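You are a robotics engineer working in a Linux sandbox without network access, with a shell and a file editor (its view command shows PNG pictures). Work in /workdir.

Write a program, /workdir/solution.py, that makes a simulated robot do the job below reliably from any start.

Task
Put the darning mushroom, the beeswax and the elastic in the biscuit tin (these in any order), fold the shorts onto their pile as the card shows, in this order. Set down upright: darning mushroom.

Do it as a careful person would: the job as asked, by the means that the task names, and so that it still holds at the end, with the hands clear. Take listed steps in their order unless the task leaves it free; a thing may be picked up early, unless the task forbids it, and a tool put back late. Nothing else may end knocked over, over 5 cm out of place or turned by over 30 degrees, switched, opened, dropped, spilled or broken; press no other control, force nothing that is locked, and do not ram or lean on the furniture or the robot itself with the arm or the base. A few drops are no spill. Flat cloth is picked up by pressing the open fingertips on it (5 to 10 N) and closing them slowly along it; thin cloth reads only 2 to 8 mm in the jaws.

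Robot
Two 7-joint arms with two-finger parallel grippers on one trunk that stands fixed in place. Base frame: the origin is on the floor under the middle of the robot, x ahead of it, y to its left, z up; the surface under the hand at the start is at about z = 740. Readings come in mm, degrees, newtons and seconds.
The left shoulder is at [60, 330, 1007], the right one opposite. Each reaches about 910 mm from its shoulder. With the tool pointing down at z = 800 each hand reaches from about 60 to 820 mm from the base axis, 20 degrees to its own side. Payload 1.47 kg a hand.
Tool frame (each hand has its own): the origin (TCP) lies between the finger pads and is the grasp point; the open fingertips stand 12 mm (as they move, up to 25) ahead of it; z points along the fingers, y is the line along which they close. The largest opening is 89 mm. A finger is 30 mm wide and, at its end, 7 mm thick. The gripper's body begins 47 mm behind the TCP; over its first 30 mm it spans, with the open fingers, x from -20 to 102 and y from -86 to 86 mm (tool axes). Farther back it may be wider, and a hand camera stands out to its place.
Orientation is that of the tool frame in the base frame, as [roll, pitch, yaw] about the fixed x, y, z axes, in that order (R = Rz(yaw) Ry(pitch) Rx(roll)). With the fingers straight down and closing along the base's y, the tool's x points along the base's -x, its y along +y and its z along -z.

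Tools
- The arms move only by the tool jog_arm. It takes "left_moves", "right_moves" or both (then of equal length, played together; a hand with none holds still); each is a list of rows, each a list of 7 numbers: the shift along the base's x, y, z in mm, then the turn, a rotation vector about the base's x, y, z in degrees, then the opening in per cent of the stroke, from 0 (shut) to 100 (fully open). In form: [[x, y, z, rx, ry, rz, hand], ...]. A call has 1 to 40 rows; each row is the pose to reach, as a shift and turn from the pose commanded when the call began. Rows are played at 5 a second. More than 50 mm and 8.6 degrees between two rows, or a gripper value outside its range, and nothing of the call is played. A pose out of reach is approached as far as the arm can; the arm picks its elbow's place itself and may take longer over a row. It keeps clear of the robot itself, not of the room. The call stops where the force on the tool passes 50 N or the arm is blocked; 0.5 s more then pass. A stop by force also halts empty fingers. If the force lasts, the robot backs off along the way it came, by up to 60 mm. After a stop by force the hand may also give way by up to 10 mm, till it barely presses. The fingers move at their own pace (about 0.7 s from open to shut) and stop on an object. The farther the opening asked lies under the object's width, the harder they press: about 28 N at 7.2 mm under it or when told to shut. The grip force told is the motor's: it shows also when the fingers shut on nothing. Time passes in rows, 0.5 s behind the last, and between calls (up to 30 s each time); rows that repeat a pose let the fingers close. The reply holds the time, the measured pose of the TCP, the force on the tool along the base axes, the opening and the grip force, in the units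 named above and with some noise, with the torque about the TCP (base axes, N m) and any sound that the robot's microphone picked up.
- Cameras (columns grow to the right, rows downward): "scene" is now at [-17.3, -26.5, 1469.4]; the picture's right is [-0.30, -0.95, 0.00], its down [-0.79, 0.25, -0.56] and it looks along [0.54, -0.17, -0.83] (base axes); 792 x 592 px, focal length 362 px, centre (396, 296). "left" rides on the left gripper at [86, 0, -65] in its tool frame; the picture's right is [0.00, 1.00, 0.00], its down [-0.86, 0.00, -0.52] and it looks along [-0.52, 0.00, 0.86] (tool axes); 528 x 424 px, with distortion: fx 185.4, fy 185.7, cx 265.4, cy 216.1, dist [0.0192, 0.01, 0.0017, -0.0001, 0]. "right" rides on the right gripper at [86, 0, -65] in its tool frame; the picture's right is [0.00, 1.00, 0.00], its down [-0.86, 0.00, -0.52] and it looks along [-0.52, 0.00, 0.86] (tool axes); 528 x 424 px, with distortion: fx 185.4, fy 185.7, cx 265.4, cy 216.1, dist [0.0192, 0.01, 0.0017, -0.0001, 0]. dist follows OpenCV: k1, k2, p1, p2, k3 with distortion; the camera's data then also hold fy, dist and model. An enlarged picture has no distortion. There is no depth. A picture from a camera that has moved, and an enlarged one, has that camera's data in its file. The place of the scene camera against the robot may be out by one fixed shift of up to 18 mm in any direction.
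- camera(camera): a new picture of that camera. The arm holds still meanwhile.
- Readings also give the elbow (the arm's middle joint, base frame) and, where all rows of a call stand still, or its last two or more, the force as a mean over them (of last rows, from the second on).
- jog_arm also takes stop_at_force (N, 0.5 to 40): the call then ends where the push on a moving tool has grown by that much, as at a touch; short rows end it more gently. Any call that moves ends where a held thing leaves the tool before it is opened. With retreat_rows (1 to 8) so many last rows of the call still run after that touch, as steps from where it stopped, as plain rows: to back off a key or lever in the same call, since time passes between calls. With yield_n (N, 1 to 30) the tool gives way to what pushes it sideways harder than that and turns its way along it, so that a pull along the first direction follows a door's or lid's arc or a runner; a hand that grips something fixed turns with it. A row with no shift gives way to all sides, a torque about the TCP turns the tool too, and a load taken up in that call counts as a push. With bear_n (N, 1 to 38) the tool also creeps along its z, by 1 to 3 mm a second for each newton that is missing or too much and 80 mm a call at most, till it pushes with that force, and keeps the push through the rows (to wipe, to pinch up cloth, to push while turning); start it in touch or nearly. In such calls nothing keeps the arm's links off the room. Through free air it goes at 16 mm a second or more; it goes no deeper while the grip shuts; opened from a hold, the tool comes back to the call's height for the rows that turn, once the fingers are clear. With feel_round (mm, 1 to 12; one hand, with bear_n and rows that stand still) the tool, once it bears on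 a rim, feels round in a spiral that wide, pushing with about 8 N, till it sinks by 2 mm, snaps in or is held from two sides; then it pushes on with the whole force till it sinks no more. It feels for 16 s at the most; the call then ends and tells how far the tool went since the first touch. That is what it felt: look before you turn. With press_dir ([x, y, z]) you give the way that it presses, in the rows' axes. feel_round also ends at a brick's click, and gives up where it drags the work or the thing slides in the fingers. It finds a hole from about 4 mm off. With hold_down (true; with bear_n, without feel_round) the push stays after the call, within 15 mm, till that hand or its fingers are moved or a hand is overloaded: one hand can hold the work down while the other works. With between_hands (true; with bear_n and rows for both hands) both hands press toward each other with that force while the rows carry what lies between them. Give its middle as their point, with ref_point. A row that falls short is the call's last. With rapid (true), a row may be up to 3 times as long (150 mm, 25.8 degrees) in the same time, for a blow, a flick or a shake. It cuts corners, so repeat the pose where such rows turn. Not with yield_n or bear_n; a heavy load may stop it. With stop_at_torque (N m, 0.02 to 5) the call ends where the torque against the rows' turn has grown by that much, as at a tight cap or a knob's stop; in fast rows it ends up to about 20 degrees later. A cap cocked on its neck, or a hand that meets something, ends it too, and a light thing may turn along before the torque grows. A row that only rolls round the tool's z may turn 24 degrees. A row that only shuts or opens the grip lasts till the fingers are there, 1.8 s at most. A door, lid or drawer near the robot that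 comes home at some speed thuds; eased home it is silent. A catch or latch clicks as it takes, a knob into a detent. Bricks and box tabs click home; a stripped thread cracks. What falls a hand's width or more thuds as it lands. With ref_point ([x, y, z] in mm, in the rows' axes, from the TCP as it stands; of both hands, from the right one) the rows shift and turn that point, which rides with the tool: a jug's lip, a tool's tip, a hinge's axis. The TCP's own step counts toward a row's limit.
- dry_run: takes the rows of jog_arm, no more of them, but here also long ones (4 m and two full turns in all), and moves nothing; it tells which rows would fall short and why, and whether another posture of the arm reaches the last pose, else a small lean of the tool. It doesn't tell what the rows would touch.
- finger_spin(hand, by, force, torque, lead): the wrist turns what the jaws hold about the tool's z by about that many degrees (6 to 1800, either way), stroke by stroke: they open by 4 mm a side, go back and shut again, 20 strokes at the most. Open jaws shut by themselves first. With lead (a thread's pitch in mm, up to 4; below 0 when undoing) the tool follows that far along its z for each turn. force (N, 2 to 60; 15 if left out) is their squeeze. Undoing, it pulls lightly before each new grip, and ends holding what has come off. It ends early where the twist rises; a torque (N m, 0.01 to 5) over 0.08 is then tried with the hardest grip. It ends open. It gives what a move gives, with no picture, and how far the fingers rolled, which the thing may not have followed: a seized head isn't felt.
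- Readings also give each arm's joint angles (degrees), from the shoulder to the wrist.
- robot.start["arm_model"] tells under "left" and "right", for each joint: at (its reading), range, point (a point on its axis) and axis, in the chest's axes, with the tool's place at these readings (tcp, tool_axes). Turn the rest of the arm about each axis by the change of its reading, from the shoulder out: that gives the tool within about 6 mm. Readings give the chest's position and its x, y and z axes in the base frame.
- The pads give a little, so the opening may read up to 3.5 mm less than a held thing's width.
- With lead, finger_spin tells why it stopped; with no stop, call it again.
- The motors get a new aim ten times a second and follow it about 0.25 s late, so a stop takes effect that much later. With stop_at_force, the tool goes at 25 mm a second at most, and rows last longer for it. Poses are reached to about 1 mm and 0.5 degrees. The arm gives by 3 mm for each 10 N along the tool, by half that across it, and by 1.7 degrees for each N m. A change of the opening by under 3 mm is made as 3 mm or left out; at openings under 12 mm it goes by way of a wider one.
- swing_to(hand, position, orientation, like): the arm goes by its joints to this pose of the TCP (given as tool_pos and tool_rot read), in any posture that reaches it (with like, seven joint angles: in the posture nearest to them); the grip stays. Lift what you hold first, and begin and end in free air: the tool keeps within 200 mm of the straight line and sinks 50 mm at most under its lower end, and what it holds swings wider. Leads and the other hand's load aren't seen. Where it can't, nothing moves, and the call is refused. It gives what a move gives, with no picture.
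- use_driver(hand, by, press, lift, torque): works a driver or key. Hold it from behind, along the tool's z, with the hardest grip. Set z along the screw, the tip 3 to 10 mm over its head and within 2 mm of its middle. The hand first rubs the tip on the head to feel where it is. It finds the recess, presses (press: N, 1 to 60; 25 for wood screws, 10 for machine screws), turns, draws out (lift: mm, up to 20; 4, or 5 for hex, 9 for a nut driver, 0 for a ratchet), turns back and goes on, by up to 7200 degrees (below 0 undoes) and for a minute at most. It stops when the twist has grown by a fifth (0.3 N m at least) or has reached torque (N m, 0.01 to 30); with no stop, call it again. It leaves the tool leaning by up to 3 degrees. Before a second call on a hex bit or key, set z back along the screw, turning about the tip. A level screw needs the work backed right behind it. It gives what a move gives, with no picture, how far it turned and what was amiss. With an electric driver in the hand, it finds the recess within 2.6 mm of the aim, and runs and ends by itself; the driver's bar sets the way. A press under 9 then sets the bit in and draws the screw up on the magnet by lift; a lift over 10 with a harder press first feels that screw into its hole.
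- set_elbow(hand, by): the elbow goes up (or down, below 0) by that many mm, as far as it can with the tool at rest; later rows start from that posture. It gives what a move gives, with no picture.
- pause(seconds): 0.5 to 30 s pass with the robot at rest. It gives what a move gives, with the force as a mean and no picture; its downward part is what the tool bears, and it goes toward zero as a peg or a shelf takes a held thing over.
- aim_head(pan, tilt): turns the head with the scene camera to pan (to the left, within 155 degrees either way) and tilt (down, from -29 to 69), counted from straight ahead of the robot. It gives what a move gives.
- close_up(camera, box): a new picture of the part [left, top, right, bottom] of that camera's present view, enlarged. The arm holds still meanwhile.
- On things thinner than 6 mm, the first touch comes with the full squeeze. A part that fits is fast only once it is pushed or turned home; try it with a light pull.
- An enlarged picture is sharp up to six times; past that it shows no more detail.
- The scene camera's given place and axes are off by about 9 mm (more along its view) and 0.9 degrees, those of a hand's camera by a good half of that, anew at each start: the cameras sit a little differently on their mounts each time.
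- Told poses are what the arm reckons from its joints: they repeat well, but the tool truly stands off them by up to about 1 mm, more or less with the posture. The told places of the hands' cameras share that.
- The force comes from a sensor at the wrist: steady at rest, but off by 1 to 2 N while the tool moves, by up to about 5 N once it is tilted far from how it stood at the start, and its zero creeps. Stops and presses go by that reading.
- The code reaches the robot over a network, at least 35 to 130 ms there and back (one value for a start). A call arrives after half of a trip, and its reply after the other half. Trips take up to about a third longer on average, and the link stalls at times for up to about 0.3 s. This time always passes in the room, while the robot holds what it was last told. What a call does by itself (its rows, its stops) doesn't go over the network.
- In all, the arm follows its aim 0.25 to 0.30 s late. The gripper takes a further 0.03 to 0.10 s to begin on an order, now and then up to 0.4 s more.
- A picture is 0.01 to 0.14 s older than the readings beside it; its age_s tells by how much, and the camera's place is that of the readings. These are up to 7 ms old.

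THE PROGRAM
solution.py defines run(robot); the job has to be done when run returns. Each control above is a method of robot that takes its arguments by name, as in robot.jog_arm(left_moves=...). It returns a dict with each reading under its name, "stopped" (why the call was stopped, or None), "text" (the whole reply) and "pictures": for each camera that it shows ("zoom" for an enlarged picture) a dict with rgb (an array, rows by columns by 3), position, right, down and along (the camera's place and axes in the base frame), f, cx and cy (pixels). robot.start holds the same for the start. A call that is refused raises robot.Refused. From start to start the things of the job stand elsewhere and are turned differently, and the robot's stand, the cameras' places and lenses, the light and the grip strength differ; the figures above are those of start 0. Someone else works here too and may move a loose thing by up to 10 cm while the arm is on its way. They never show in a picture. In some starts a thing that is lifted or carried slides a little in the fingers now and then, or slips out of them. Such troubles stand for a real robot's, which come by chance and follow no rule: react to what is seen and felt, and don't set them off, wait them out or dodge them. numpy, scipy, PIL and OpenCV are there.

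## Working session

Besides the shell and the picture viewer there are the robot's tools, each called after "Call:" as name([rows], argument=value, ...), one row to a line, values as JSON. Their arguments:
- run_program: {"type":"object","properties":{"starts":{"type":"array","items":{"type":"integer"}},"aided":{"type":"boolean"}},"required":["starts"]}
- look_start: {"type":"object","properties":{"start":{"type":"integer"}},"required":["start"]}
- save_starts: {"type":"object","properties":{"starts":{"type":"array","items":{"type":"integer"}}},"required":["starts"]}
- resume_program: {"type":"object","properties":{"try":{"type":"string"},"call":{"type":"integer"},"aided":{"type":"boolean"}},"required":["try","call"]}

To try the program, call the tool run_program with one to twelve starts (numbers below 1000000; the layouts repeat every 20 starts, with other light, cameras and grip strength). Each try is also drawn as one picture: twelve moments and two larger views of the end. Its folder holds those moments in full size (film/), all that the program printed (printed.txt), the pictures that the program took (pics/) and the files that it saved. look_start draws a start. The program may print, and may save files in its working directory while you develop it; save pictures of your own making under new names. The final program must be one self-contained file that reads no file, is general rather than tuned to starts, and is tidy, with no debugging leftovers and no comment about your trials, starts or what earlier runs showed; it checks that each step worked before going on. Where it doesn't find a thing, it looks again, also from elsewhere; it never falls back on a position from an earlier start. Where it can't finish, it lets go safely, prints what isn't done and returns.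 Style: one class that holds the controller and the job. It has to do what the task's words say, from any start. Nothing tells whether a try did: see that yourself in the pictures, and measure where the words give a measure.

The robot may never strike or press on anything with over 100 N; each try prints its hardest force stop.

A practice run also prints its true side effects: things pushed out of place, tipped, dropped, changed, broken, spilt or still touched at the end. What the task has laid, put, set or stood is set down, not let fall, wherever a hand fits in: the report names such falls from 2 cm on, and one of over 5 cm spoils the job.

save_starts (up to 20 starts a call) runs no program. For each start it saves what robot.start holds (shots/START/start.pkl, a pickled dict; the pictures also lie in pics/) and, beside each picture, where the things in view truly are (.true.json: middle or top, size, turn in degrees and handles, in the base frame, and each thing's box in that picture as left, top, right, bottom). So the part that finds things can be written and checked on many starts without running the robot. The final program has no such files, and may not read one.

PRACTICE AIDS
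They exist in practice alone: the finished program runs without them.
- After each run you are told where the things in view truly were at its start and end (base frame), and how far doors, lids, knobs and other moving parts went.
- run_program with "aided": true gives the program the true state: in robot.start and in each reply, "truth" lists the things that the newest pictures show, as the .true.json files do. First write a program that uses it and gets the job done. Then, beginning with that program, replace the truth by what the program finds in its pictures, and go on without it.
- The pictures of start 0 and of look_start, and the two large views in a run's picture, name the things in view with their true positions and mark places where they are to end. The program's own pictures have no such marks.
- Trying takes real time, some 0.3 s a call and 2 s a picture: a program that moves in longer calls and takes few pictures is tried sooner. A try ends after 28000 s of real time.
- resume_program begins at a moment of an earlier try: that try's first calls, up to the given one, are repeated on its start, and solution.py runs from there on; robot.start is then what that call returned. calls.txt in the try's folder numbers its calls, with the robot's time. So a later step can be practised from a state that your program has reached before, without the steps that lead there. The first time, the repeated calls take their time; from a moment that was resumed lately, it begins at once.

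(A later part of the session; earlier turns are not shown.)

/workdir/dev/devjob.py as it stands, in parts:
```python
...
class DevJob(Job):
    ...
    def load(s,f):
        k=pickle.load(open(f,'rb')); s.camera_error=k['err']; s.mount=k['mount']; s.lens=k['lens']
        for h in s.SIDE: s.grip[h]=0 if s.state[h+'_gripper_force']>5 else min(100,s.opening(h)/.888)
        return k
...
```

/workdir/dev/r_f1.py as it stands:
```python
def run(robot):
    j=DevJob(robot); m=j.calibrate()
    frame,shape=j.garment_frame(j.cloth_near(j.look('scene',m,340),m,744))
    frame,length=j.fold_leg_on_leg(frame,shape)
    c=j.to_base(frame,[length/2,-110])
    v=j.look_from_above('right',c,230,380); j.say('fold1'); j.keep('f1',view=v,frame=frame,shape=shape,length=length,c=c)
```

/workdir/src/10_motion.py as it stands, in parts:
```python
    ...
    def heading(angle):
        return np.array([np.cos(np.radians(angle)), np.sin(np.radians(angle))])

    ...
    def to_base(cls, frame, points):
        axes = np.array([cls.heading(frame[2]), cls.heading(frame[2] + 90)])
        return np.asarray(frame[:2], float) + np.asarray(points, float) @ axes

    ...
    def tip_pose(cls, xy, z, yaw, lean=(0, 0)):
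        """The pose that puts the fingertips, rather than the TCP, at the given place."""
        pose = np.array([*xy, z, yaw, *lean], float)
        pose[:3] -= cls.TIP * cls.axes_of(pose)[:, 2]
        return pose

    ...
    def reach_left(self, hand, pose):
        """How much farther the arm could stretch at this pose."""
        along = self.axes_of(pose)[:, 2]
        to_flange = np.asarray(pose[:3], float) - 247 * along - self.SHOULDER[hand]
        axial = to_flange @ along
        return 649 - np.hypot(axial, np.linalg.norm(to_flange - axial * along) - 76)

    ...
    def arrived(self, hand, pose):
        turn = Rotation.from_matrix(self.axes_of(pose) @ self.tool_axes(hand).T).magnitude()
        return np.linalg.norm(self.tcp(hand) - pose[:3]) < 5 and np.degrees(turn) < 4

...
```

View /workdir/view/o.png

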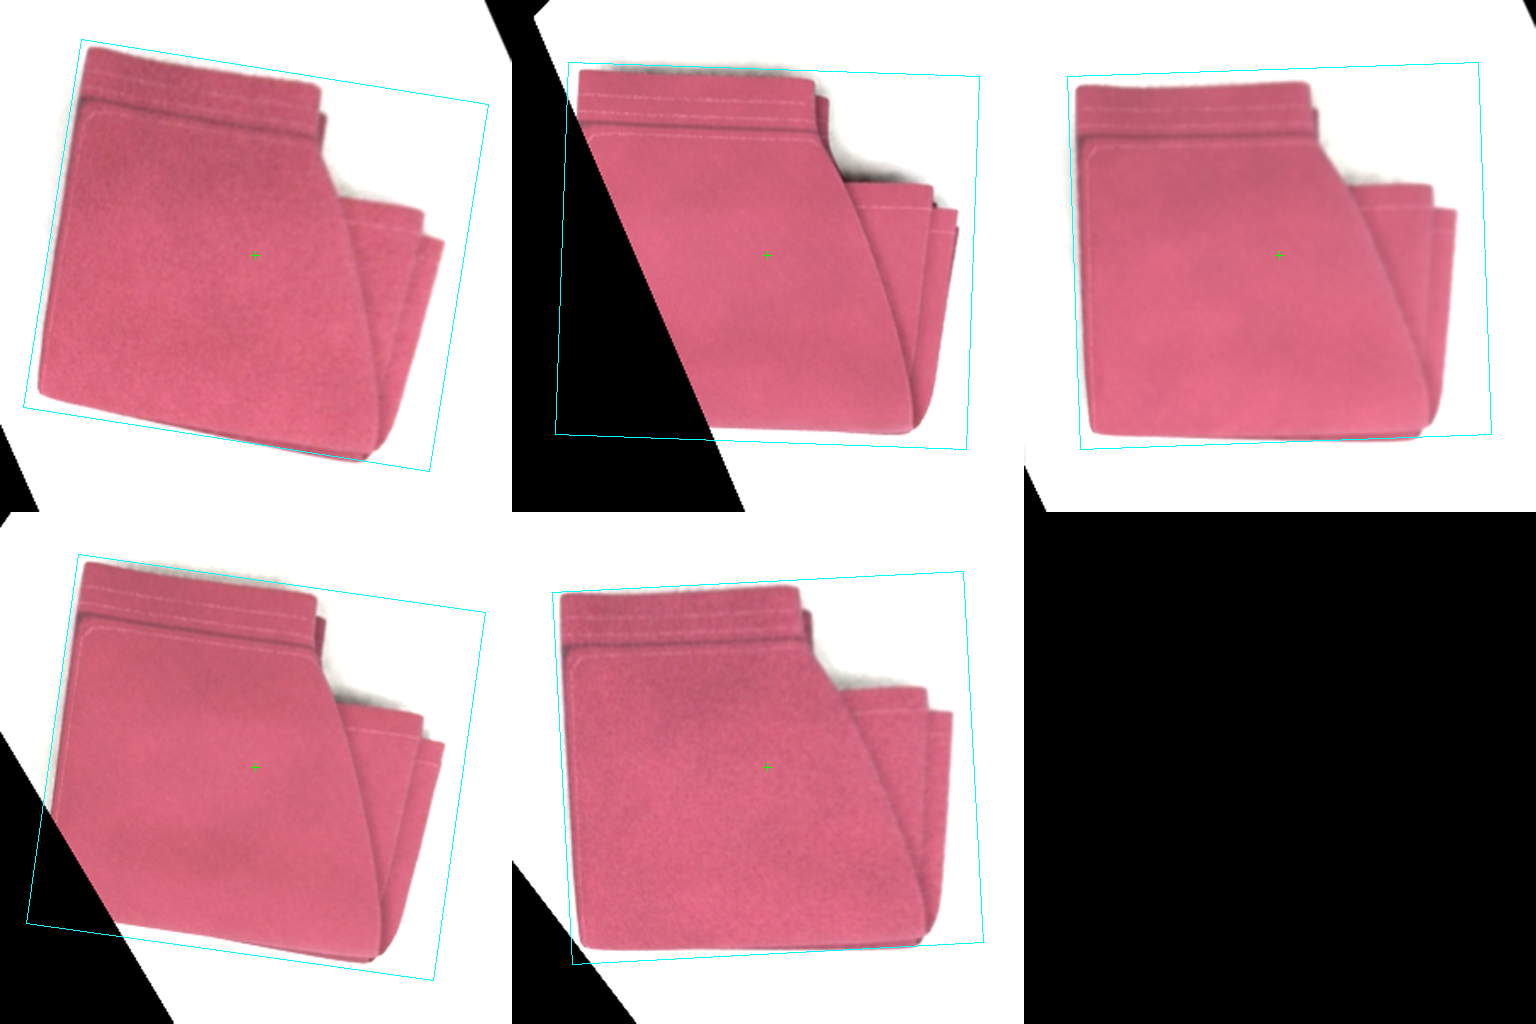

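```bash
cd /workdir && ls && ls src dev runs && cat src/00_head.py src/10_motion.py
```

```text
__pycache__
dev
pics
runs
shots
solution.py
src
start0
view
dev:
devjob.py
f1.py
lib.py
mk.sh
mk2.sh
mont.py
off.py
ortho.py
ov.py
pick.py
r_f1.py
t_cal.py
vf.py

runs:
002_start0
003_start1
004_start13
005_start13
006_start13
007_start13
008_start13
008_start17
008_start7
009_start7
010_start13
011_start0
011_start112
011_start210
011_start22
011_start43
011_start7
012_start13
012_start17
012_start7
012_start8

src:
00_head.py
10_motion.py
20_vision.py
25_calib.py
30_survey.py
50_fold.py
x_survey.py
"""Put the mending things in the biscuit tin, then fold the shorts onto their pile."""
import cv2
import numpy as np
from scipy.ndimage import map_coordinates
from scipy.optimize import least_squares, minimize
from scipy.spatial.transform import Rotation


class Job:
    """Controller and job. Lengths are mm and angles degrees, in the base frame.

    A hand's pose is [x, y, z, yaw, lean_x, lean_y]: the tool points down, is turned by yaw,
    and its fingertips lean toward (lean_x, lean_y) by that vector's length.
    A frame on the table is [x, y, yaw]; on the shorts its origin is the middle of the hem
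    line, u runs to the waistband and v to their left.
    """

    class Failed(Exception):
        """A step that could not be done."""

    SIDE = {"left": 1, "right": -1}
    SHOULDER = {"left": np.array([60.0, 330.0, 1007.0]), "right": np.array([60.0, -330.0, 1007.0])}
    REST = {"left": (310, 470, 1010, 60, 0, 0), "right": (310, -600, 1010, -75, 0, 0)}
    DOWN = np.diag([-1.0, 1.0, -1.0])
    STROKE = 88.8
    TIP = 23.0                      # nearly shut fingertips ahead of the TCP
    TABLE = 740.0
    MAP_ORIGIN = np.array([150.0, -1100.0])     # top views: one pixel a mm, columns along x
    MAP_SIZE = (900, 1750)

    def __init__(self, robot):
        self.robot = robot
        self.state = robot.start
        self.grip = {hand: 100.0 for hand in self.SIDE}
        self.head_view = robot.start["pictures"]["scene"]
        self.lens = dict(robot.start["pictures"])
        self.mount = {}
        for hand in self.SIDE:
            picture, axes = self.lens[hand], self.tool_axes(hand)
            self.mount[hand] = (axes.T @ (picture["position"] - self.tcp(hand)),
                                axes.T @ self.picture_axes(picture))
        self.camera_error = {camera: np.zeros(6) for camera in self.lens}
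        self.undone = []

    # ------------------------------------------------------------------ geometry

    @staticmethod
    def heading(angle):
        return np.array([np.cos(np.radians(angle)), np.sin(np.radians(angle))])

    @staticmethod
    def bearing(vector):
        return np.degrees(np.arctan2(vector[1], vector[0]))

    @classmethod
    def to_base(cls, frame, points):
        axes = np.array([cls.heading(frame[2]), cls.heading(frame[2] + 90)])
        return np.asarray(frame[:2], float) + np.asarray(points, float) @ axes

    @classmethod
    def to_frame(cls, frame, points):
        axes = np.array([cls.heading(frame[2]), cls.heading(frame[2] + 90)])
        return (np.asarray(points, float) - np.asarray(frame[:2], float)) @ axes.T

    @classmethod
    def axes_of(cls, pose):
        lean = Rotation.from_rotvec([pose[5], -pose[4], 0], degrees=True)
        return (lean * Rotation.from_euler("z", pose[3], degrees=True)).as_matrix() @ cls.DOWN

    @classmethod
    def tip_pose(cls, xy, z, yaw, lean=(0, 0)):
        """The pose that puts the fingertips, rather than the TCP, at the given place."""
        pose = np.array([*xy, z, yaw, *lean], float)
        pose[:3] -= cls.TIP * cls.axes_of(pose)[:, 2]
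        return pose

    @staticmethod
    def at_height(pose, z):
        return np.array([pose[0], pose[1], z, *pose[3:]], float)

    def azimuth(self, hand, point):
        return self.bearing(np.asarray(point[:2], float) - self.SHOULDER[hand][:2])

    def wrist_yaw(self, hand, point, yaw, period=180):
        """The equivalent of yaw that keeps the last joint clear of its end at that point."""
        side, azimuth = self.SIDE[hand], self.azimuth(hand, point)
        return azimuth + side * (20 + (side * (yaw - azimuth) - 20) % period)

    def reach_left(self, hand, pose):
        """How much farther the arm could stretch at this pose."""
        along = self.axes_of(pose)[:, 2]
        to_flange = np.asarray(pose[:3], float) - 247 * along - self.SHOULDER[hand]
        axial = to_flange @ along
        return 649 - np.hypot(axial, np.linalg.norm(to_flange - axial * along) - 76)

    def lean_to_reach(self, hand, pose, direction=None, spare=25):
        """The least lean toward direction (else away from the shoulder) that reaches the pose."""
        toward = self.heading(self.azimuth(hand, pose) if direction is None else direction)
        for angle in range(0, 46, 3):
            if self.reach_left(hand, [*pose[:4], *(angle * toward)]) >= spare:
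                break
        return angle * toward

    # ------------------------------------------------------------------ motion

    def tcp(self, hand):
        return np.array(self.state[hand + "_tool_pos"], float)

    def tool_axes(self, hand):
        return Rotation.from_euler("xyz", self.state[hand + "_tool_rot"], degrees=True).as_matrix()

    def opening(self, hand):
        return self.state[hand + "_opening"]

    def pose(self, hand):
        place, axes = self.tcp(hand), self.tool_axes(hand)
        along = axes[:, 2]
        lean = np.degrees(np.arccos(min(1.0, -along[2]))) * self.heading(self.bearing(along))
        yaw = self.bearing((self.axes_of([0, 0, 0, 0, *lean]) @ self.DOWN).T @ -axes[:, 0])
        near = self.azimuth(hand, place) + self.SIDE[hand] * (self.state[hand + "_joint angles"][6] + 180)
        return np.array([*place, near + (yaw - near + 180) % 360 - 180, *lean])

    def arrived(self, hand, pose):
        turn = Rotation.from_matrix(self.axes_of(pose) @ self.tool_axes(hand).T).magnitude()
        return np.linalg.norm(self.tcp(hand) - pose[:3]) < 5 and np.degrees(turn) < 4

    def rows(self, hand, poses, grips):
        place, axes = self.tcp(hand), self.tool_axes(hand)
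        return [[*(pose[:3] - place).tolist(),
                 *Rotation.from_matrix(self.axes_of(pose) @ axes.T).as_rotvec(degrees=True).tolist(),
                 float(grip)] for pose, grip in zip(poses, grips)]

    def move(self, ways, step=40, **options):
        """Lead the hands together through {hand: poses}. Tells whether all of them arrived."""
        ways = {hand: np.vstack([self.pose(hand), way]) for hand, way in ways.items()}
        legs = np.max([np.maximum(np.linalg.norm(np.diff(way[:, :3], axis=0), axis=1) / step,
                                  np.linalg.norm(np.diff(way[:, 3:], axis=0), axis=1) / 7.5)
                       for way in ways.values()], axis=0)
        knots = np.concatenate([[0], np.cumsum(np.maximum(1, np.ceil(legs)))])
        ticks = np.arange(1, knots[-1] + 1)
        paths = {hand: np.column_stack([np.interp(ticks, knots, column) for column in way.T])
                 for hand, way in ways.items()}
        first = 0
        while first < len(ticks):
            turns = np.max([np.linalg.norm(path[first:first + 40, 3:] - path[first, 3:], axis=1)
                            for path in paths.values()], axis=0)
            last = first + int(np.argmax(np.append(turns > 150, True)))
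            self.state = self.robot.jog_arm(
                **{hand + "_moves": self.rows(hand, path[first:last], [self.grip[hand]] * 40)
                   for hand, path in paths.items()}, **options)
            if self.state["stopped"] or not all(self.arrived(hand, path[last - 1])
                                                for hand, path in paths.items()):
                return False
            first = last
        return True

    def go(self, hand, *poses, step=40):
        """Move one hand through free air. A stop that isn't by force is only a pause."""
        if self.move({hand: poses}, step):
            return
        blocked = np.linalg.norm(self.state[hand + "_contact_force"]) > 15
        if blocked or not (self.state["stopped"] and self.move({hand: poses[-1:]}, step)):
            raise self.Failed(f"the {hand} hand did not get to {np.round(poses[-1][:3])}")

    def swing(self, hand, pose):
        """Go to a pose high over the table, with the elbow up and the wrist unwound."""
        side, azimuth = self.SIDE[hand], self.azimuth(hand, pose)
        posture = [-side * azimuth, 10, 0, 110, 0, 60, side * (pose[3] - azimuth) - 180]
        orientation = Rotation.from_matrix(self.axes_of(pose)).as_euler("xyz", degrees=True)
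        try:
            self.state = self.robot.swing_to(hand=hand, position=[float(c) for c in pose[:3]],
                                             orientation=orientation.tolist(),
                                             like=[float(a) for a in posture])
        except self.robot.Refused:
            self.go(hand, np.array(pose, float))

    def rise(self, hand, z):
        pose = self.pose(hand)
        if pose[2] < z - 5:
            self.move({hand: [self.at_height(pose, z)]})
        if self.state["stopped"] and self.tcp(hand)[2] < z - 5:
            self.move({hand: [self.at_height(pose, z)]})

    def rest(self, hand):
        if not self.arrived(hand, np.array(self.REST[hand], float)):
            self.rise(hand, self.TABLE + 200)
            self.swing(hand, self.REST[hand])

    def set_fingers(self, widths, rows=1, **options):
        """Open or shut the hands {hand: width} where they stand, evenly over so many rows."""
        moves = {}
        for hand, width in widths.items():
            target = float(np.clip(100 * width / self.STROKE, 0, 100))
            grips = np.linspace(self.grip[hand], target, rows + 1)[1:].tolist() + [target]
            moves[hand + "_moves"] = [[0.0] * 6 + [grip] for grip in grips]
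            self.grip[hand] = target
        self.state = self.robot.jog_arm(**moves, **options)

    def touch_down(self, hand, z, force=3):
        """Lower the hand toward the height z until it touches. Tells whether it did."""
        self.move({hand: [self.at_height(self.pose(hand), z)]}, step=5, stop_at_force=force)
        return bool(self.state["stopped"])
```

```bash
cd /workdir && cat src/20_vision.py src/25_calib.py src/30_survey.py
```

```text
    # ------------------------------------------------------------------ cameras

    @staticmethod
    def picture_axes(picture):
        return np.column_stack([picture["right"], picture["down"], picture["along"]])

    def projection(self, view, error=None):
        """The 3 x 4 matrix of an undistorted view, corrected by its camera's mounting error."""
        error = self.camera_error[view["camera"]] if error is None else error
        axes = self.picture_axes(view)
        place = view["position"] + axes @ error[:3]
        axes = axes @ Rotation.from_rotvec(error[3:], degrees=True).as_matrix()
        lens = np.array([[view["f"], 0, view["cx"] - 0.5], [0, view["f"], view["cy"] - 0.5], [0, 0, 1]])
        return lens @ np.column_stack([axes.T, -axes.T @ place])

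    def project(self, view, points, error=None):
        matrix = self.projection(view, error)
        image = np.asarray(points, float) @ matrix[:, :3].T + matrix[:, 3]
        return image[..., :2] / np.maximum(image[..., 2:], 1e-3)

    def look(self, camera, xy, radius):
        """An enlarged view of the table round xy."""
        lens = dict(self.lens[camera], camera=camera)
        if camera in self.mount:
            axes = self.tool_axes(camera)
            lens["position"] = self.tcp(camera) + axes @ self.mount[camera][0]
            lens["right"], lens["down"], lens["along"] = (axes @ self.mount[camera][1]).T
        rim = [[*(xy + radius * self.heading(angle)), z]
               for angle in range(0, 360, 20) for z in (self.TABLE, self.TABLE + 40)]
        pixels, size = self.project(lens, rim), np.array(lens["rgb"].shape[1::-1])
        low = np.clip(pixels.min(axis=0), 0, size - 40)
        high = np.clip(pixels.max(axis=0), low + 40, size)
        reply = self.robot.close_up(camera=camera, box=[int(edge) for edge in (*low, *high)])
        view = dict(reply["pictures"]["zoom"], camera=camera)
        self.balance(view, xy, radius)
        return view

    def look_from_above(self, hand, xy, radius, height, turn=35):
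        """Bring the hand's camera over xy, as near as the arm allows, and look.

        The hand is turned inward by turn from the direction in which the arm points.
        """
        yaw = self.azimuth(hand, xy) + self.SIDE[hand] * turn
        camera = np.append(xy - 0.1 * height * self.heading(yaw), self.TABLE + height)
        for lean in range(-16, 17, 4):
            pose = np.array([0, 0, 0, yaw, *(lean * self.heading(yaw))])
            pose[:3] = camera - self.axes_of(pose) @ self.mount[hand][0]
            if self.reach_left(hand, pose) >= 25:
                break
            camera[:2] -= 22 * self.heading(self.azimuth(hand, xy))
        while self.reach_left(hand, pose) < 25:
            pose[:2] -= 10 * self.heading(self.azimuth(hand, pose))
        self.rise(hand, min(pose[2], self.TABLE + 170))
        self.swing(hand, pose)
        return self.look(hand, xy, radius)

    def top_view(self, view, z, image=None):
        """The view as seen from straight above, true to scale at the height z."""
        matrix = self.projection(view)
        plane = np.column_stack([matrix[:, 0], matrix[:, 1], matrix @ [*self.MAP_ORIGIN, z, 1]])
        top = cv2.warpPerspective(view["colour"] if image is None else image, plane, self.MAP_SIZE,
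                                  flags=cv2.INTER_LINEAR | cv2.WARP_INVERSE_MAP)
        depth = np.add.outer(plane[2, 1] * np.arange(self.MAP_SIZE[1]), plane[2, 0] * np.arange(self.MAP_SIZE[0]))
        top[depth + plane[2, 2] < 1] = 0
        return top

    def disc(self, xy, radius):
        mask = np.zeros(self.MAP_SIZE[::-1], np.uint8)
        cv2.circle(mask, [int(c) for c in xy - self.MAP_ORIGIN], int(radius), 1, -1)
        return mask > 0

    def balance(self, view, xy, radius):
        """Give the view its colours relative to the table top's, which becomes (1, 1, 1)."""
        rgb = cv2.GaussianBlur(np.asarray(view["rgb"], np.float32), (0, 0), 0.7)
        samples = self.top_view(view, self.TABLE, rgb)[self.disc(xy, radius)][::7]
        samples = samples[samples[:, 1] > 0]
        if len(samples) < 100:
            samples = rgb.reshape(-1, 3)
        bright = samples[samples[:, 1] >= 0.7 * np.percentile(samples[:, 1], 90)]
        view["colour"] = rgb / np.maximum(np.median(bright, axis=0), 1)

    @staticmethod
    def redness(colour):
        """1 on the red cloth, 0 on the table."""
        red, green, blue = np.moveaxis(colour, -1, 0)
        level = np.clip(((red - green) / (red + green + 0.05) - 0.1) / 0.2, 0, 1)
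        return level * (blue > 0.95 * green)

    def blobs(self, mask, least):
        """Outlines (base xy) of a top view mask's patches of at least that area, largest first."""
        mask = cv2.morphologyEx(mask.astype(np.uint8), cv2.MORPH_OPEN, np.ones((3, 3), np.uint8))
        contours = cv2.findContours(mask, cv2.RETR_EXTERNAL, cv2.CHAIN_APPROX_NONE)[0]
        contours = sorted((c for c in contours if cv2.contourArea(c) >= least), key=cv2.contourArea, reverse=True)
        return [(c[:, 0] + self.MAP_ORIGIN).astype(np.float32) for c in contours]

    @staticmethod
    def centroid(outline):
        moments = cv2.moments(np.asarray(outline, np.float32))
        return np.array([moments["m10"], moments["m01"]]) / moments["m00"]

    def fit_cameras(self, views, marks):
        """Find each camera's mounting error from the cloth corners that the views share.

        The marks are corners in the top view of the first view.
        """
        z, half, search = self.TABLE + 4, 22, 45
        tops = [self.top_view(view, z, self.redness(view["colour"]) + 1) for view in views]
        sightings = []
        for index, mark in enumerate(marks):
            column, row = (mark - self.MAP_ORIGIN).astype(int)
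            patch = cv2.getRectSubPix(tops[0], (2 * half + 1,) * 2, (float(column), float(row)))
            for view, top in zip(views, tops):
                window = cv2.getRectSubPix(top, (2 * (half + search) + 1,) * 2, (float(column), float(row)))
                misfit, _, place, _ = cv2.minMaxLoc(cv2.matchTemplate(window, patch, cv2.TM_SQDIFF))
                if misfit < 0.025 * patch.size:
                    sightings.append((index, view, self.project(view, [*(mark + place - search), z])))
        cameras = list(self.camera_error)
        spread = np.array([[14] * 3 + [0.8] * 3 if camera == "scene" else [4] * 3 + [0.45] * 3
                           for camera in cameras])

        def misfits(unknown):
            errors, points = unknown[:18].reshape(3, 6), unknown[18:].reshape(-1, 3)
            terms = [(errors / spread).ravel(), (points[:, 2] - z) / 1.5, (points[:, :2] - marks).ravel() / 100]
            for index, view, pixel in sightings:
                seen = self.project(view, points[index], errors[cameras.index(view["camera"])])
                distance = (points[index] - view["position"]) @ view["along"]
                terms.append((seen - pixel) * distance / view["f"] / 0.8)
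            return np.concatenate(terms)

        start = np.concatenate([np.zeros(18), np.column_stack([marks, np.full(len(marks), z)]).ravel()])
        solution = least_squares(misfits, start, loss="soft_l1", f_scale=2.0, max_nfev=40).x
        for camera, error in zip(cameras, solution[:18].reshape(3, 6)):
            if sum(view["camera"] == camera for _, view, _ in sightings) >= 4:
                self.camera_error[camera] = error
        return sightings, misfits(solution)

    def garment_frame(self, outline):
        """The frame of spread-out shorts, and their outline in it."""
        corners = cv2.boxPoints(cv2.minAreaRect(outline))
        sides = sorted(zip(corners, np.roll(corners, -1, axis=0)), key=lambda s: -np.linalg.norm(s[1] - s[0]))

        def gap(side):
            return -sum(cv2.pointPolygonTest(outline, corner.tolist(), True) for corner in side)

        first, second = min(sides[:2], key=gap)
        middle = (first + second) / 2
        frame = np.array([*middle, self.bearing(corners.mean(axis=0) - middle)])
        for _ in range(2):
            shape = self.to_frame(frame, outline)
            hem = shape[(shape[:, 0] < 12) & (abs(shape[:, 1]) > 60) & (abs(shape[:, 1]) < 0.85 * shape[:, 1].max())]
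            slope, offset = np.polyfit(hem[:, 1], hem[:, 0], 1)
            sideways = self.centroid(shape)[1]
            frame = np.array([*self.to_base(frame, [offset, sideways]), frame[2] - np.degrees(np.arctan(slope))])
        return frame, self.to_frame(frame, outline)

    def leg_marks(self, outline):
        """The hems' corners, the crotch and the outer bends of the legs."""
        frame, shape = self.garment_frame(outline)
        marks = []
        for side in (1, -1):
            u, v = shape[:, 0], side * shape[:, 1]
            marks += [np.argmax(v - u), np.argmin(np.where(v > 0, u + v, np.inf)),
                      np.argmax(np.where(u < 0.45 * u.max(), v + 0.4 * u, -np.inf))]
        marks.append(np.argmax(np.where((abs(v) < 30) & (u < 0.7 * u.max()), u, -np.inf)))
        return outline[marks].astype(float)

    def cloth_outlines(self, view, z):
        return self.blobs(self.redness(self.top_view(view, z)) > 0.5, 15000)

    def cloth_near(self, view, xy, z):
        """The outline of the red cloth at or nearest to xy."""
        outlines = self.cloth_outlines(view, z)
        if not outlines:
            raise self.Failed("no cloth in sight where it should be")
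        return max(outlines, key=lambda outline: cv2.pointPolygonTest(outline, np.asarray(xy).tolist(), True))

    def calibrate(self):
        """Look at the spread shorts with all three cameras and bring these into agreement."""
        for hand in self.SIDE:
            self.rest(hand)
        middle = self.centroid(self.cloth_outlines(self.look("scene", np.array([580.0, -200.0]), 650), self.TABLE)[0])
        views = [self.look("scene", middle, 340)]
        marks = self.leg_marks(self.cloth_near(views[0], middle, self.TABLE + 4))
        for hand in self.SIDE:
            for height, turn in ((380, 40), (290, 150)):
                views.append(self.look_from_above(hand, marks.mean(axis=0), 270, height, turn))
            self.rest(hand)
        self.fit_cameras(views, marks)
        return middle
```

```bash
cd /workdir && cat src/50_fold.py dev/devjob.py dev/r_f1.py dev/mk2.sh dev/vf.py; tail -n 30 runs/012_start13/log.txt | cut -c1-400
```

```text
    # ------------------------------------------------------------------ the shorts

    def pinch(self, poses, width, force=7):
        """Press the open fingertips {hand: pose} on the cloth and close them slowly along it."""
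        for hand in poses:
            self.grip[hand] = 100 * width / self.STROKE
        if not self.move({hand: [pose + [0, 0, 70, 0, 0, 0], pose + [0, 0, 22, 0, 0, 0]]
                          for hand, pose in poses.items()}):
            raise self.Failed("the hands did not get over the cloth")
        for hand, pose in poses.items():
            if not self.touch_down(hand, pose[2] - 15):
                raise self.Failed("the fingertips felt nothing under them")
        self.set_fingers({hand: 0 for hand in poses}, rows=8, bear_n=force, press_dir=[0, 0, -1])
        self.set_fingers({hand: 0 for hand in poses})

    def fit_outline(self, field, points, normals, guess, shift=45, turn=10):
        """The frame near guess that lays an outline on the edge of the cloth, and how well."""
        def score(frame, image, gap):
            inside, outside = (self.to_base(frame, points + side * gap * normals) - self.MAP_ORIGIN for side in (-1, 1))
            return np.mean(np.maximum(0, map_coordinates(image, inside.T[::-1], order=1)
                                      - map_coordinates(image, outside.T[::-1], order=1)))

        coarse, fine = (cv2.GaussianBlur(field, (0, 0), sigma) for sigma in (3.5, 2))
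        steps = np.arange(-shift, shift + 1, 5)
        best = max((guess + (dx, dy, angle) for dx in steps for dy in steps for angle in range(-turn, turn + 1, 2)),
                   key=lambda frame: score(frame, coarse, 6))
        fit = minimize(lambda frame: -score(frame, fine, 2.5), best, method="Nelder-Mead",
                       options={"initial_simplex": best + np.vstack([np.zeros(3), np.diag([3, 3, 1])]), "xatol": 0.1})
        return fit.x, score(fit.x, field, 5)

    @staticmethod
    def edge_points(shape):
        """Points along an outline, with their outward normals."""
        tangents = np.roll(shape, -5, axis=0) - np.roll(shape, 5, axis=0)
        normals = tangents[:, ::-1] * [1, -1] / np.linalg.norm(tangents, axis=1, keepdims=True)
        normals *= np.sign(cv2.contourArea(shape.astype(np.float32), True))
        return shape[::6], normals[::6]

    def fold_leg_on_leg(self, frame, shape):
        """Lift the left edge by both corners, draw the shorts to where both arms reach, lay it over."""
        P = self.P
        length = shape[abs(shape[:, 1]) < 40, 0].max()
        holds = {"left": P['hu'], "right": length - P['wu']}
        edges = {hand: abs(shape[abs(shape[:, 0] - u) < 4, 1]).max() for hand, u in holds.items()}
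        pinches = {}
        for hand, u in holds.items():
            xy = self.to_base(frame, [u, edges[hand] - P['in'][hand]])
            upright = self.tip_pose(xy, self.TABLE + 3, frame[2])
            pinches[hand] = self.tip_pose(xy, self.TABLE + 3, frame[2], self.lean_to_reach(hand, upright + [0, 0, 70, 0, 0, 0], frame[2], spare=45))
        leans = {hand: np.linalg.norm(pose[4:]) for hand, pose in pinches.items()}

        def carried(hand, axis, angle):
            """Where the hand is when the left half has turned by angle about the middle seam."""
            radius = edges[hand] - P['short'][hand]
            height = radius + P['high'][hand]
            lean = leans[hand] * self.heading(axis[2])
            if hand == "left":
                lean = np.interp(angle, [0, 90, 130, 180], [0, 35, 35, P['lean']]) * self.heading(axis[2] - 90)
            xy = self.to_base(axis, [holds[hand], radius * np.cos(np.radians(angle))])
            return self.tip_pose(xy, self.TABLE + 4 + max(height * np.sin(np.radians(angle)), P['end'][hand]), axis[2], lean)

        for hand, pose in pinches.items():
            self.swing(hand, self.at_height(pose, self.TABLE + 170) - [40 * (hand == 'right'), 0, 0, 0, 0, 0])
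        self.pinch(pinches, 45)
        self.say('pinched')
        waist = self.to_base(frame, [length, 0])
        waist += [-25, np.clip(-60 - waist[1], 30, 230)]
        goal = np.array([*(waist - length * self.heading(-14)), -14])
        frame = np.array([*self.to_base(frame, [0, 15]), frame[2]])
        stages = ((15, 0.15), (30, 0.4), (45, 0.7), (58, 0.95), (72, 1), (90, 1))
        if not self.move({hand: [carried(hand, frame + part * (goal - frame), angle) for angle, part in stages]
                          for hand in holds}, step=25):
            raise self.Failed("the left half could not be lifted")
        points, normals = self.edge_points(shape)
        lower = points[:, 1] < -25
        view = self.look("scene", self.to_base(goal, [length / 2, -110]), 280)
        frame, quality = self.fit_outline(self.redness(self.top_view(view, self.TABLE + 4)), points[lower], normals[lower], goal)
        self.say(f'apex goal {goal.round(1)} fit {frame.round(1)} {quality:.2f} corner {self.to_base(frame,[0,-240]).round()}')
        if not self.move({hand: [carried(hand, frame, angle) for angle in (105, 120, 135, 150, 165, 180)]
                          for hand in holds}, step=20):
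            raise self.Failed("the left half could not be laid over")
        self.say('down')
        self.set_fingers({hand: 30 for hand in holds}, rows=3)
        self.move({hand: [self.pose(hand) + [0, 0, 70, 0, 0, 0]] for hand in holds})
        self.go('left', self.pose('left') + [0, 150, 100, 0, 0, 0])
        self.rest("left")
        return frame, length


import pickle,time,os,traceback
class Spy:
    def __init__(s,r): s.r=r; s.start=r.start; s.Refused=r.Refused; s.truth=r.start.get('truth',[]); s.n=0; s.log=open('log.txt','w'); s.t0=time.time(); s.views=[]
    def __getattr__(s,name):
        def f(**kw):
            try: r=getattr(s.r,name)(**kw)
            except s.Refused as e: print('REFUSED',name,e); raise
            s.n+=1
            if r.get('truth'): s.truth=r['truth']
            if name in('jog_arm','swing_to'):
                print(s.n,name,r['clock'],f'rt={time.time()-s.t0:.0f}',{k:v for k,v in kw.items() if 'moves' not in k and name=='jog_arm'},*[f"{h[0]} {r[h+'_tool_pos']} F{r[h+'_contact_force']} o{r[h+'_opening']} g{r[h+'_gripper_force']} {[int(j) for j in r[h+'_joint angles']]}" for h in('left','right') if h+'_moves' in kw or kw.get('hand')==h],(r['stopped'] or '')[:90],file=s.log,flush=True)
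                for l in r['text'].split('\n'):
                    if ':' not in l[:45] or 'reach' in l or 'sound' in l or 'heard' in l or 'micro' in l: print('!!',s.n,l[:200])
            return r
        return f
class DevJob(Job):
    P=dict(hu=30,wu=22,short=dict(left=16,right=14),high=dict(left=6,right=-3),end=dict(left=10,right=13),lean=22)
    P['in']=dict(left=3,right=1)
    def __init__(s,robot): super().__init__(Spy(robot))
    def cloth(s):
        for t in s.robot.truth:
            if t['name']=='red shorts': return t
    def say(s,tag):
        t=s.cloth()
        print(s.robot.n,tag,f"t={s.state['clock']} op={s.opening('left')},{s.opening('right')}",*([f"c={[int(x) for x in t['centre']]} top={t['top_z']:.0f}",str([[int(x) for x in c] for c in t['own_corners']]+[[int(x) for x in t['neck']]]).replace(' ','')] if t else []))
    def keep(s,name,**kw):
        for v in kw.values():
            if isinstance(v,dict): v.pop('colour',None)
        pickle.dump(dict(kw,err=s.camera_error,mount=s.mount,lens=s.lens,truth=s.robot.truth,n=s.robot.n),open(name+'.pkl','wb'))
    def load(s,f):
        k=pickle.load(open(f,'rb')); s.camera_error=k['err']; s.mount=k['mount']; s.lens=k['lens']
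        for h in s.SIDE: s.grip[h]=0 if s.state[h+'_gripper_force']>5 else min(100,s.opening(h)/.888)
        return k
    def __new__(cls,robot):
        if set(robot.start['pictures'])!={'left','right','scene'}:
            import copy; b=pickle.load(open('/workdir/shots/0/start.pkl','rb'))['pictures']; robot.start['pictures']=b
def run(robot):
    j=DevJob(robot); m=j.calibrate()
    frame,shape=j.garment_frame(j.cloth_near(j.look('scene',m,340),m,744))
    frame,length=j.fold_leg_on_leg(frame,shape)
    c=j.to_base(frame,[length/2,-110])
    v=j.look_from_above('right',c,230,380); j.say('fold1'); j.keep('f1',view=v,frame=frame,shape=shape,length=length,c=c)
#!/bin/bash
cd /workdir; cat src/[0-9]*.py dev/devjob.py - > solution.py; python3 -m py_compile solution.py
exec(open('/workdir/dev/off.py').read())
import os
# vf.py run_prefix name z half
ims=[]; z=float(sys.argv[3]); h=int(sys.argv[4])
for r in sys.argv[1].split(','):
  if r=='-': r=os.path.basename(sorted(glob.glob('/workdir/runs/*'))[-1])[:3]
  for f in sorted(glob.glob(f'/workdir/runs/{r}_*/{sys.argv[2]}.pkl')):
    k=pickle.load(open(f,'rb')); j=job(); j.camera_error=k['err']; v=k['view']; j.balance(v,k['c'],h)
    top=j.top_view(v,z); red=j.redness(top)>.5; top=top*(0.8/np.median(top[red][:,0])); top=np.where(red[...,None],top[...,:1]**2*1.5*np.array([1,.62,.62],'f4'),top*.6)
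    T=[t for t in k['truth'] if t['name']=='red shorts']
    im=show(j,top,k['c'],(h,int(h*.85)),290/h,[c[:2] for c in T[0]['own_corners']]+[T[0]['neck'][:2]] if T else [],k.get('lines',[]))
    cv2.putText(im,f.split('/')[-2]+' '+f.split('/')[-1][:-4],(5,20),0,.6,(255,0,0),2); ims.append(im)
grid(ims,min(len(ims),3 if len(ims)<7 else 4))
1 swing_to 2.4 rt=2 {} l [310.2, 469.5, 1010.2] F[0.4, 0.1, 0.2] o88.8 g0.2 [-15, -39, -10, 143, -6, 75, -142] 
2 swing_to 4.7 rt=3 {} r [308.6, -600.8, 1009.8] F[0.0, 0.0, 0.3] o88.8 g0.0 [-30, -21, -14, 130, -5, 70, -147] 
5 swing_to 7.9 rt=7 {} l [441.7, -113.3, 1043.9] F[0.0, -0.2, -0.3] o88.8 g0.1 [32, 31, 24, 62, -7, 94, -137] 
7 swing_to 10.9 rt=10 {} l [428.3, -102.9, 944.8] F[-0.2, 0.0, -0.1] o88.8 g0.1 [47, 11, 0, 111, 12, 45, -42] 
9 swing_to 13.9 rt=12 {} l [309.8, 470.1, 1010.3] F[0.3, 0.1, -0.2] o88.8 g0.0 [-15, -39, -10, 143, -6, 75, -142] 
10 swing_to 15.4 rt=13 {} r [458.4, -142.0, 1035.3] F[0.2, 0.2, 0.0] o88.8 g0.2 [4, 3, 16, 99, 7, 89, -147] 
12 swing_to 18.2 rt=16 {} r [413.4, -170.4, 945.0] F[-0.1, 0.0, -0.3] o88.8 g0.1 [-5, -25, 24, 146, 28, 47, -56] 
14 swing_to 21.2 rt=18 {} r [309.5, -599.7, 1009.8] F[0.1, 0.2, 0.1] o88.8 g0.0 [-30, -21, -14, 130, -5, 70, -147] 
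16 swing_to 25.1 rt=23 {} l [408.7, 101.9, 909.8] F[-0.4, 0.1, -0.1] o88.8 g0.0 [50, -6, -17, 133, -2, 52, -144] 
17 swing_to 27.9 rt=24 {} r [667.4, 14.4, 911.0] F[-0.2, 0.0, 0.0] o88.8 g0.0 [26, 37, 8, 78, -18, 50, -137] 
18 jog_arm 30.4 rt=26 {} l [408.4, 102.8, 788.0] F[-0.2, 0.1, -0.3] o44.7 g0.1 [49, 9, -15, 140, 4, 30, -150] r [707.4, 16.8, 786.1] F[-0.1, -0.2, -0.2] o45.1 g0.1 [25, 55, 6, 69, -21, 41, -137] 
19 jog_arm 32.5 rt=30 {'stop_at_force': 3} l [409.1, 102.2, 766.1] F[-0.1, 0.6, 1.3] o44.7 g0.0 [47, 12, -14, 140, 7, 27, -152] stopped in row 7 (left hand): the force on the tool changed by as much as was asked; the c
20 jog_arm 34.4 rt=36 {'stop_at_force': 3} r [707.9, 17.1, 769.6] F[0.0, -0.2, 0.6] o45.1 g0.6 [25, 56, 6, 69, -22, 40, -136] stopped in row 6 (right hand): the force on the tool changed by as much as was asked; the 
21 jog_arm 42.8 rt=69 {'bear_n': 7, 'press_dir': [0, 0, -1]} l [410.9, 101.7, 767.7] F[0.8, 1.2, 6.9] o7.1 g6.0 [47, 12, -14, 140, 6, 27, -152] r [709.2, 16.5, 770.4] F[-0.4, -1.7, 7.5] o7.1 g5.2 [25, 56, 6, 69, -22, 39, -136] 
22 jog_arm 43.9 rt=74 {} l [410.9, 101.7, 767.7] F[0.8, 1.2, 7.0] o7.1 g5.9 [47, 12, -14, 140, 6, 27, -152] r [709.2, 16.5, 770.4] F[-0.3, -1.7, 7.5] o7.1 g5.3 [25, 56, 6, 69, -22, 39, -136] 
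23 jog_arm 47.6 rt=87 {} l [395.7, 32.1, 984.3] F[0.8, -0.4, -0.9] o2.3 g28.0 [101, -30, -66, 133, 6, 46, -163] r [681.9, -52.6, 888.2] F[-0.9, 0.2, -0.1] o3.6 g28.1 [23, 36, 4, 83, -19, 48, -127] 
```

```bash
cd /workdir && python3 - <<'E'
import re
p='src/50_fold.py'; s=open(p).read()
a=s.index("        leans = {hand: np.linalg.norm"); b=s.index("        for hand, pose in pinches.items():\n            self.swing")
s=s[:a]+'''
        def carried(hand, axis, angle):
            """Where the hand is when the left half has turned by angle about the middle seam."""
            radius = edges[hand] - P['short'][hand]
            xy = self.to_base(axis, [holds[hand], radius * np.cos(np.radians(angle))])
            z = self.TABLE + 4 + max((radius + P['high'][hand]) * np.sin(np.radians(angle)), P['end'][hand])
            sideways = np.interp(angle, [0, 90, 130, 180], P['lean'][hand]) * self.heading(axis[2] + 90)
            for forward in range(0, 46, 3):
                pose = self.tip_pose(xy, z, axis[2], sideways + forward * self.heading(axis[2]))
                if self.reach_left(hand, pose) >= 25:
                    break
            return pose

'''+s[b:]
s=s.replace("points[lower], normals[lower], goal)","points[lower], normals[lower], goal + [0, -25, 6], 55, 12)")
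open(p,'w').write(s)
p='src/10_motion.py'; s=open(p).read()
s=s.replace("pose[:3]) < 5 and np.degrees(turn) < 4","pose[:3]) < 14 and np.degrees(turn) < 5")
s=s.replace('''            if self.state["stopped"] or not all(self.arrived(hand, path[last - 1])
                                                for hand, path in paths.items()):''','''            if (self.state["stopped"] or "out of reach" in self.state["text"]
                    or not all(self.arrived(hand, path[last - 1]) for hand, path in paths.items())):''')
open(p,'w').write(s)
p='dev/devjob.py'; s=open(p).read()
s=s.replace("lean=22)","lean=dict(left=[0,-35,-35,-24],right=[0,0,12,20]))")
s=s.replace("if ':' not in l[:45] or","if 'joints allow' in l: continue\n                    if ':' not in l[:45] or")
s+='''def run(robot):
    j=DevJob(robot)
    try: main(j)
    except j.Failed as e: print('FAILED',e,j.robot.n)
'''
open(p,'w').write(s)
p='dev/r_f1.py'; s=open(p).read()
s=s.replace("def run(robot):\n    j=DevJob(robot); m","def main(j):\n    m")
open(p,'w').write(s)
E
grep -h "out of reach" runs/012_*/printed.txt | cut -c1-300; dev/mk2.sh < dev/r_f1.py; python3 - <<'E'
import json,glob
for s in range(20):
    T=json.load(open(glob.glob(f'/workdir/shots/{s}/pics/*scene.true.json')[0]))
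    T=T if isinstance(T,list) else T['things']
    print(s,*[f"{t['name'].split()[-1][:4]}{[int(x) for x in t.get('centre',t.get('top'))[:2]]}".replace(' ','') for t in T if 'card' not in t['name']])
E
```

```text
!! 25 left hand out of reach, approached as far as the arm can: row 15 (row 15: the arm would meet the other arm; short by 18.0 mm and 1.0 degrees)
!! 23 right hand out of reach, approached as far as the arm can: row 12 (row 12: the arm is stretched; short by 7.0 mm and 1.0 degrees)
0 mush[369,120] tin[595,55] bees[430,-31] elas[362,13] shor[559,-330] tin[595,55]
1 mush[408,166] tin[529,319] bees[580,140] elas[369,298] shor[559,-130] tin[529,319]
2 mush[488,239] tin[695,105] bees[434,-74] elas[474,158] shor[659,-280] tin[695,105]
3 mush[308,150] tin[476,252] bees[521,90] elas[309,258] shor[509,-180] tin[476,252]
4 mush[608,285] tin[695,155] bees[559,102] elas[446,79] shor[659,-230] tin[695,155]
5 mush[507,343] tin[695,205] bees[524,81] elas[502,194] shor[659,-180] tin[695,205]
6 mush[517,391] tin[645,255] bees[467,311] elas[464,183] shor[609,-130] tin[645,255]
7 mush[559,373] tin[695,205] bees[507,201] elas[544,119] shor[659,-180] tin[695,205]
8 mush[416,80] tin[595,105] bees[556,234] elas[344,-22] shor[559,-280] tin[595,105]
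9 mush[548,212] tin[695,155] bees[496,59] elas[500,123] shor[659,-230] tin[695,155]
10 mush[455,72] tin[645,55] bees[415,178] elas[482,-42] shor[609,-330] tin[645,55]
11 mush[469,200] tin[645,205] bees[440,110] elas[427,289] shor[609,-180] tin[645,205]
12 mush[375,107] tin[545,105] bees[301,-12] elas[418,204] shor[509,-280] tin[545,105] shor[508,-667] shor[492,-675]
13 mush[368,395] tin[595,255] bees[451,305] elas[339,233] shor[559,-130] tin[595,255]
14 mush[576,313] tin[645,155] bees[502,152] elas[437,67] shor[609,-230] tin[645,155]
15 mush[434,315] tin[645,255] bees[482,150] elas[411,188] shor[609,-130] tin[645,255]
16 mush[483,184] tin[645,155] bees[524,303] elas[397,1] shor[609,-230] tin[645,155]
17 mush[492,324] tin[545,155] bees[368,285] elas[356,171] shor[509,-230] tin[545,155]
18 mush[530,160] tin[695,105] bees[531,12] elas[450,3] shor[659,-280] tin[695,105]
19 mush[497,266] tin[645,255] bees[542,137] elas[414,146] shor[609,-130] tin[645,255]
```

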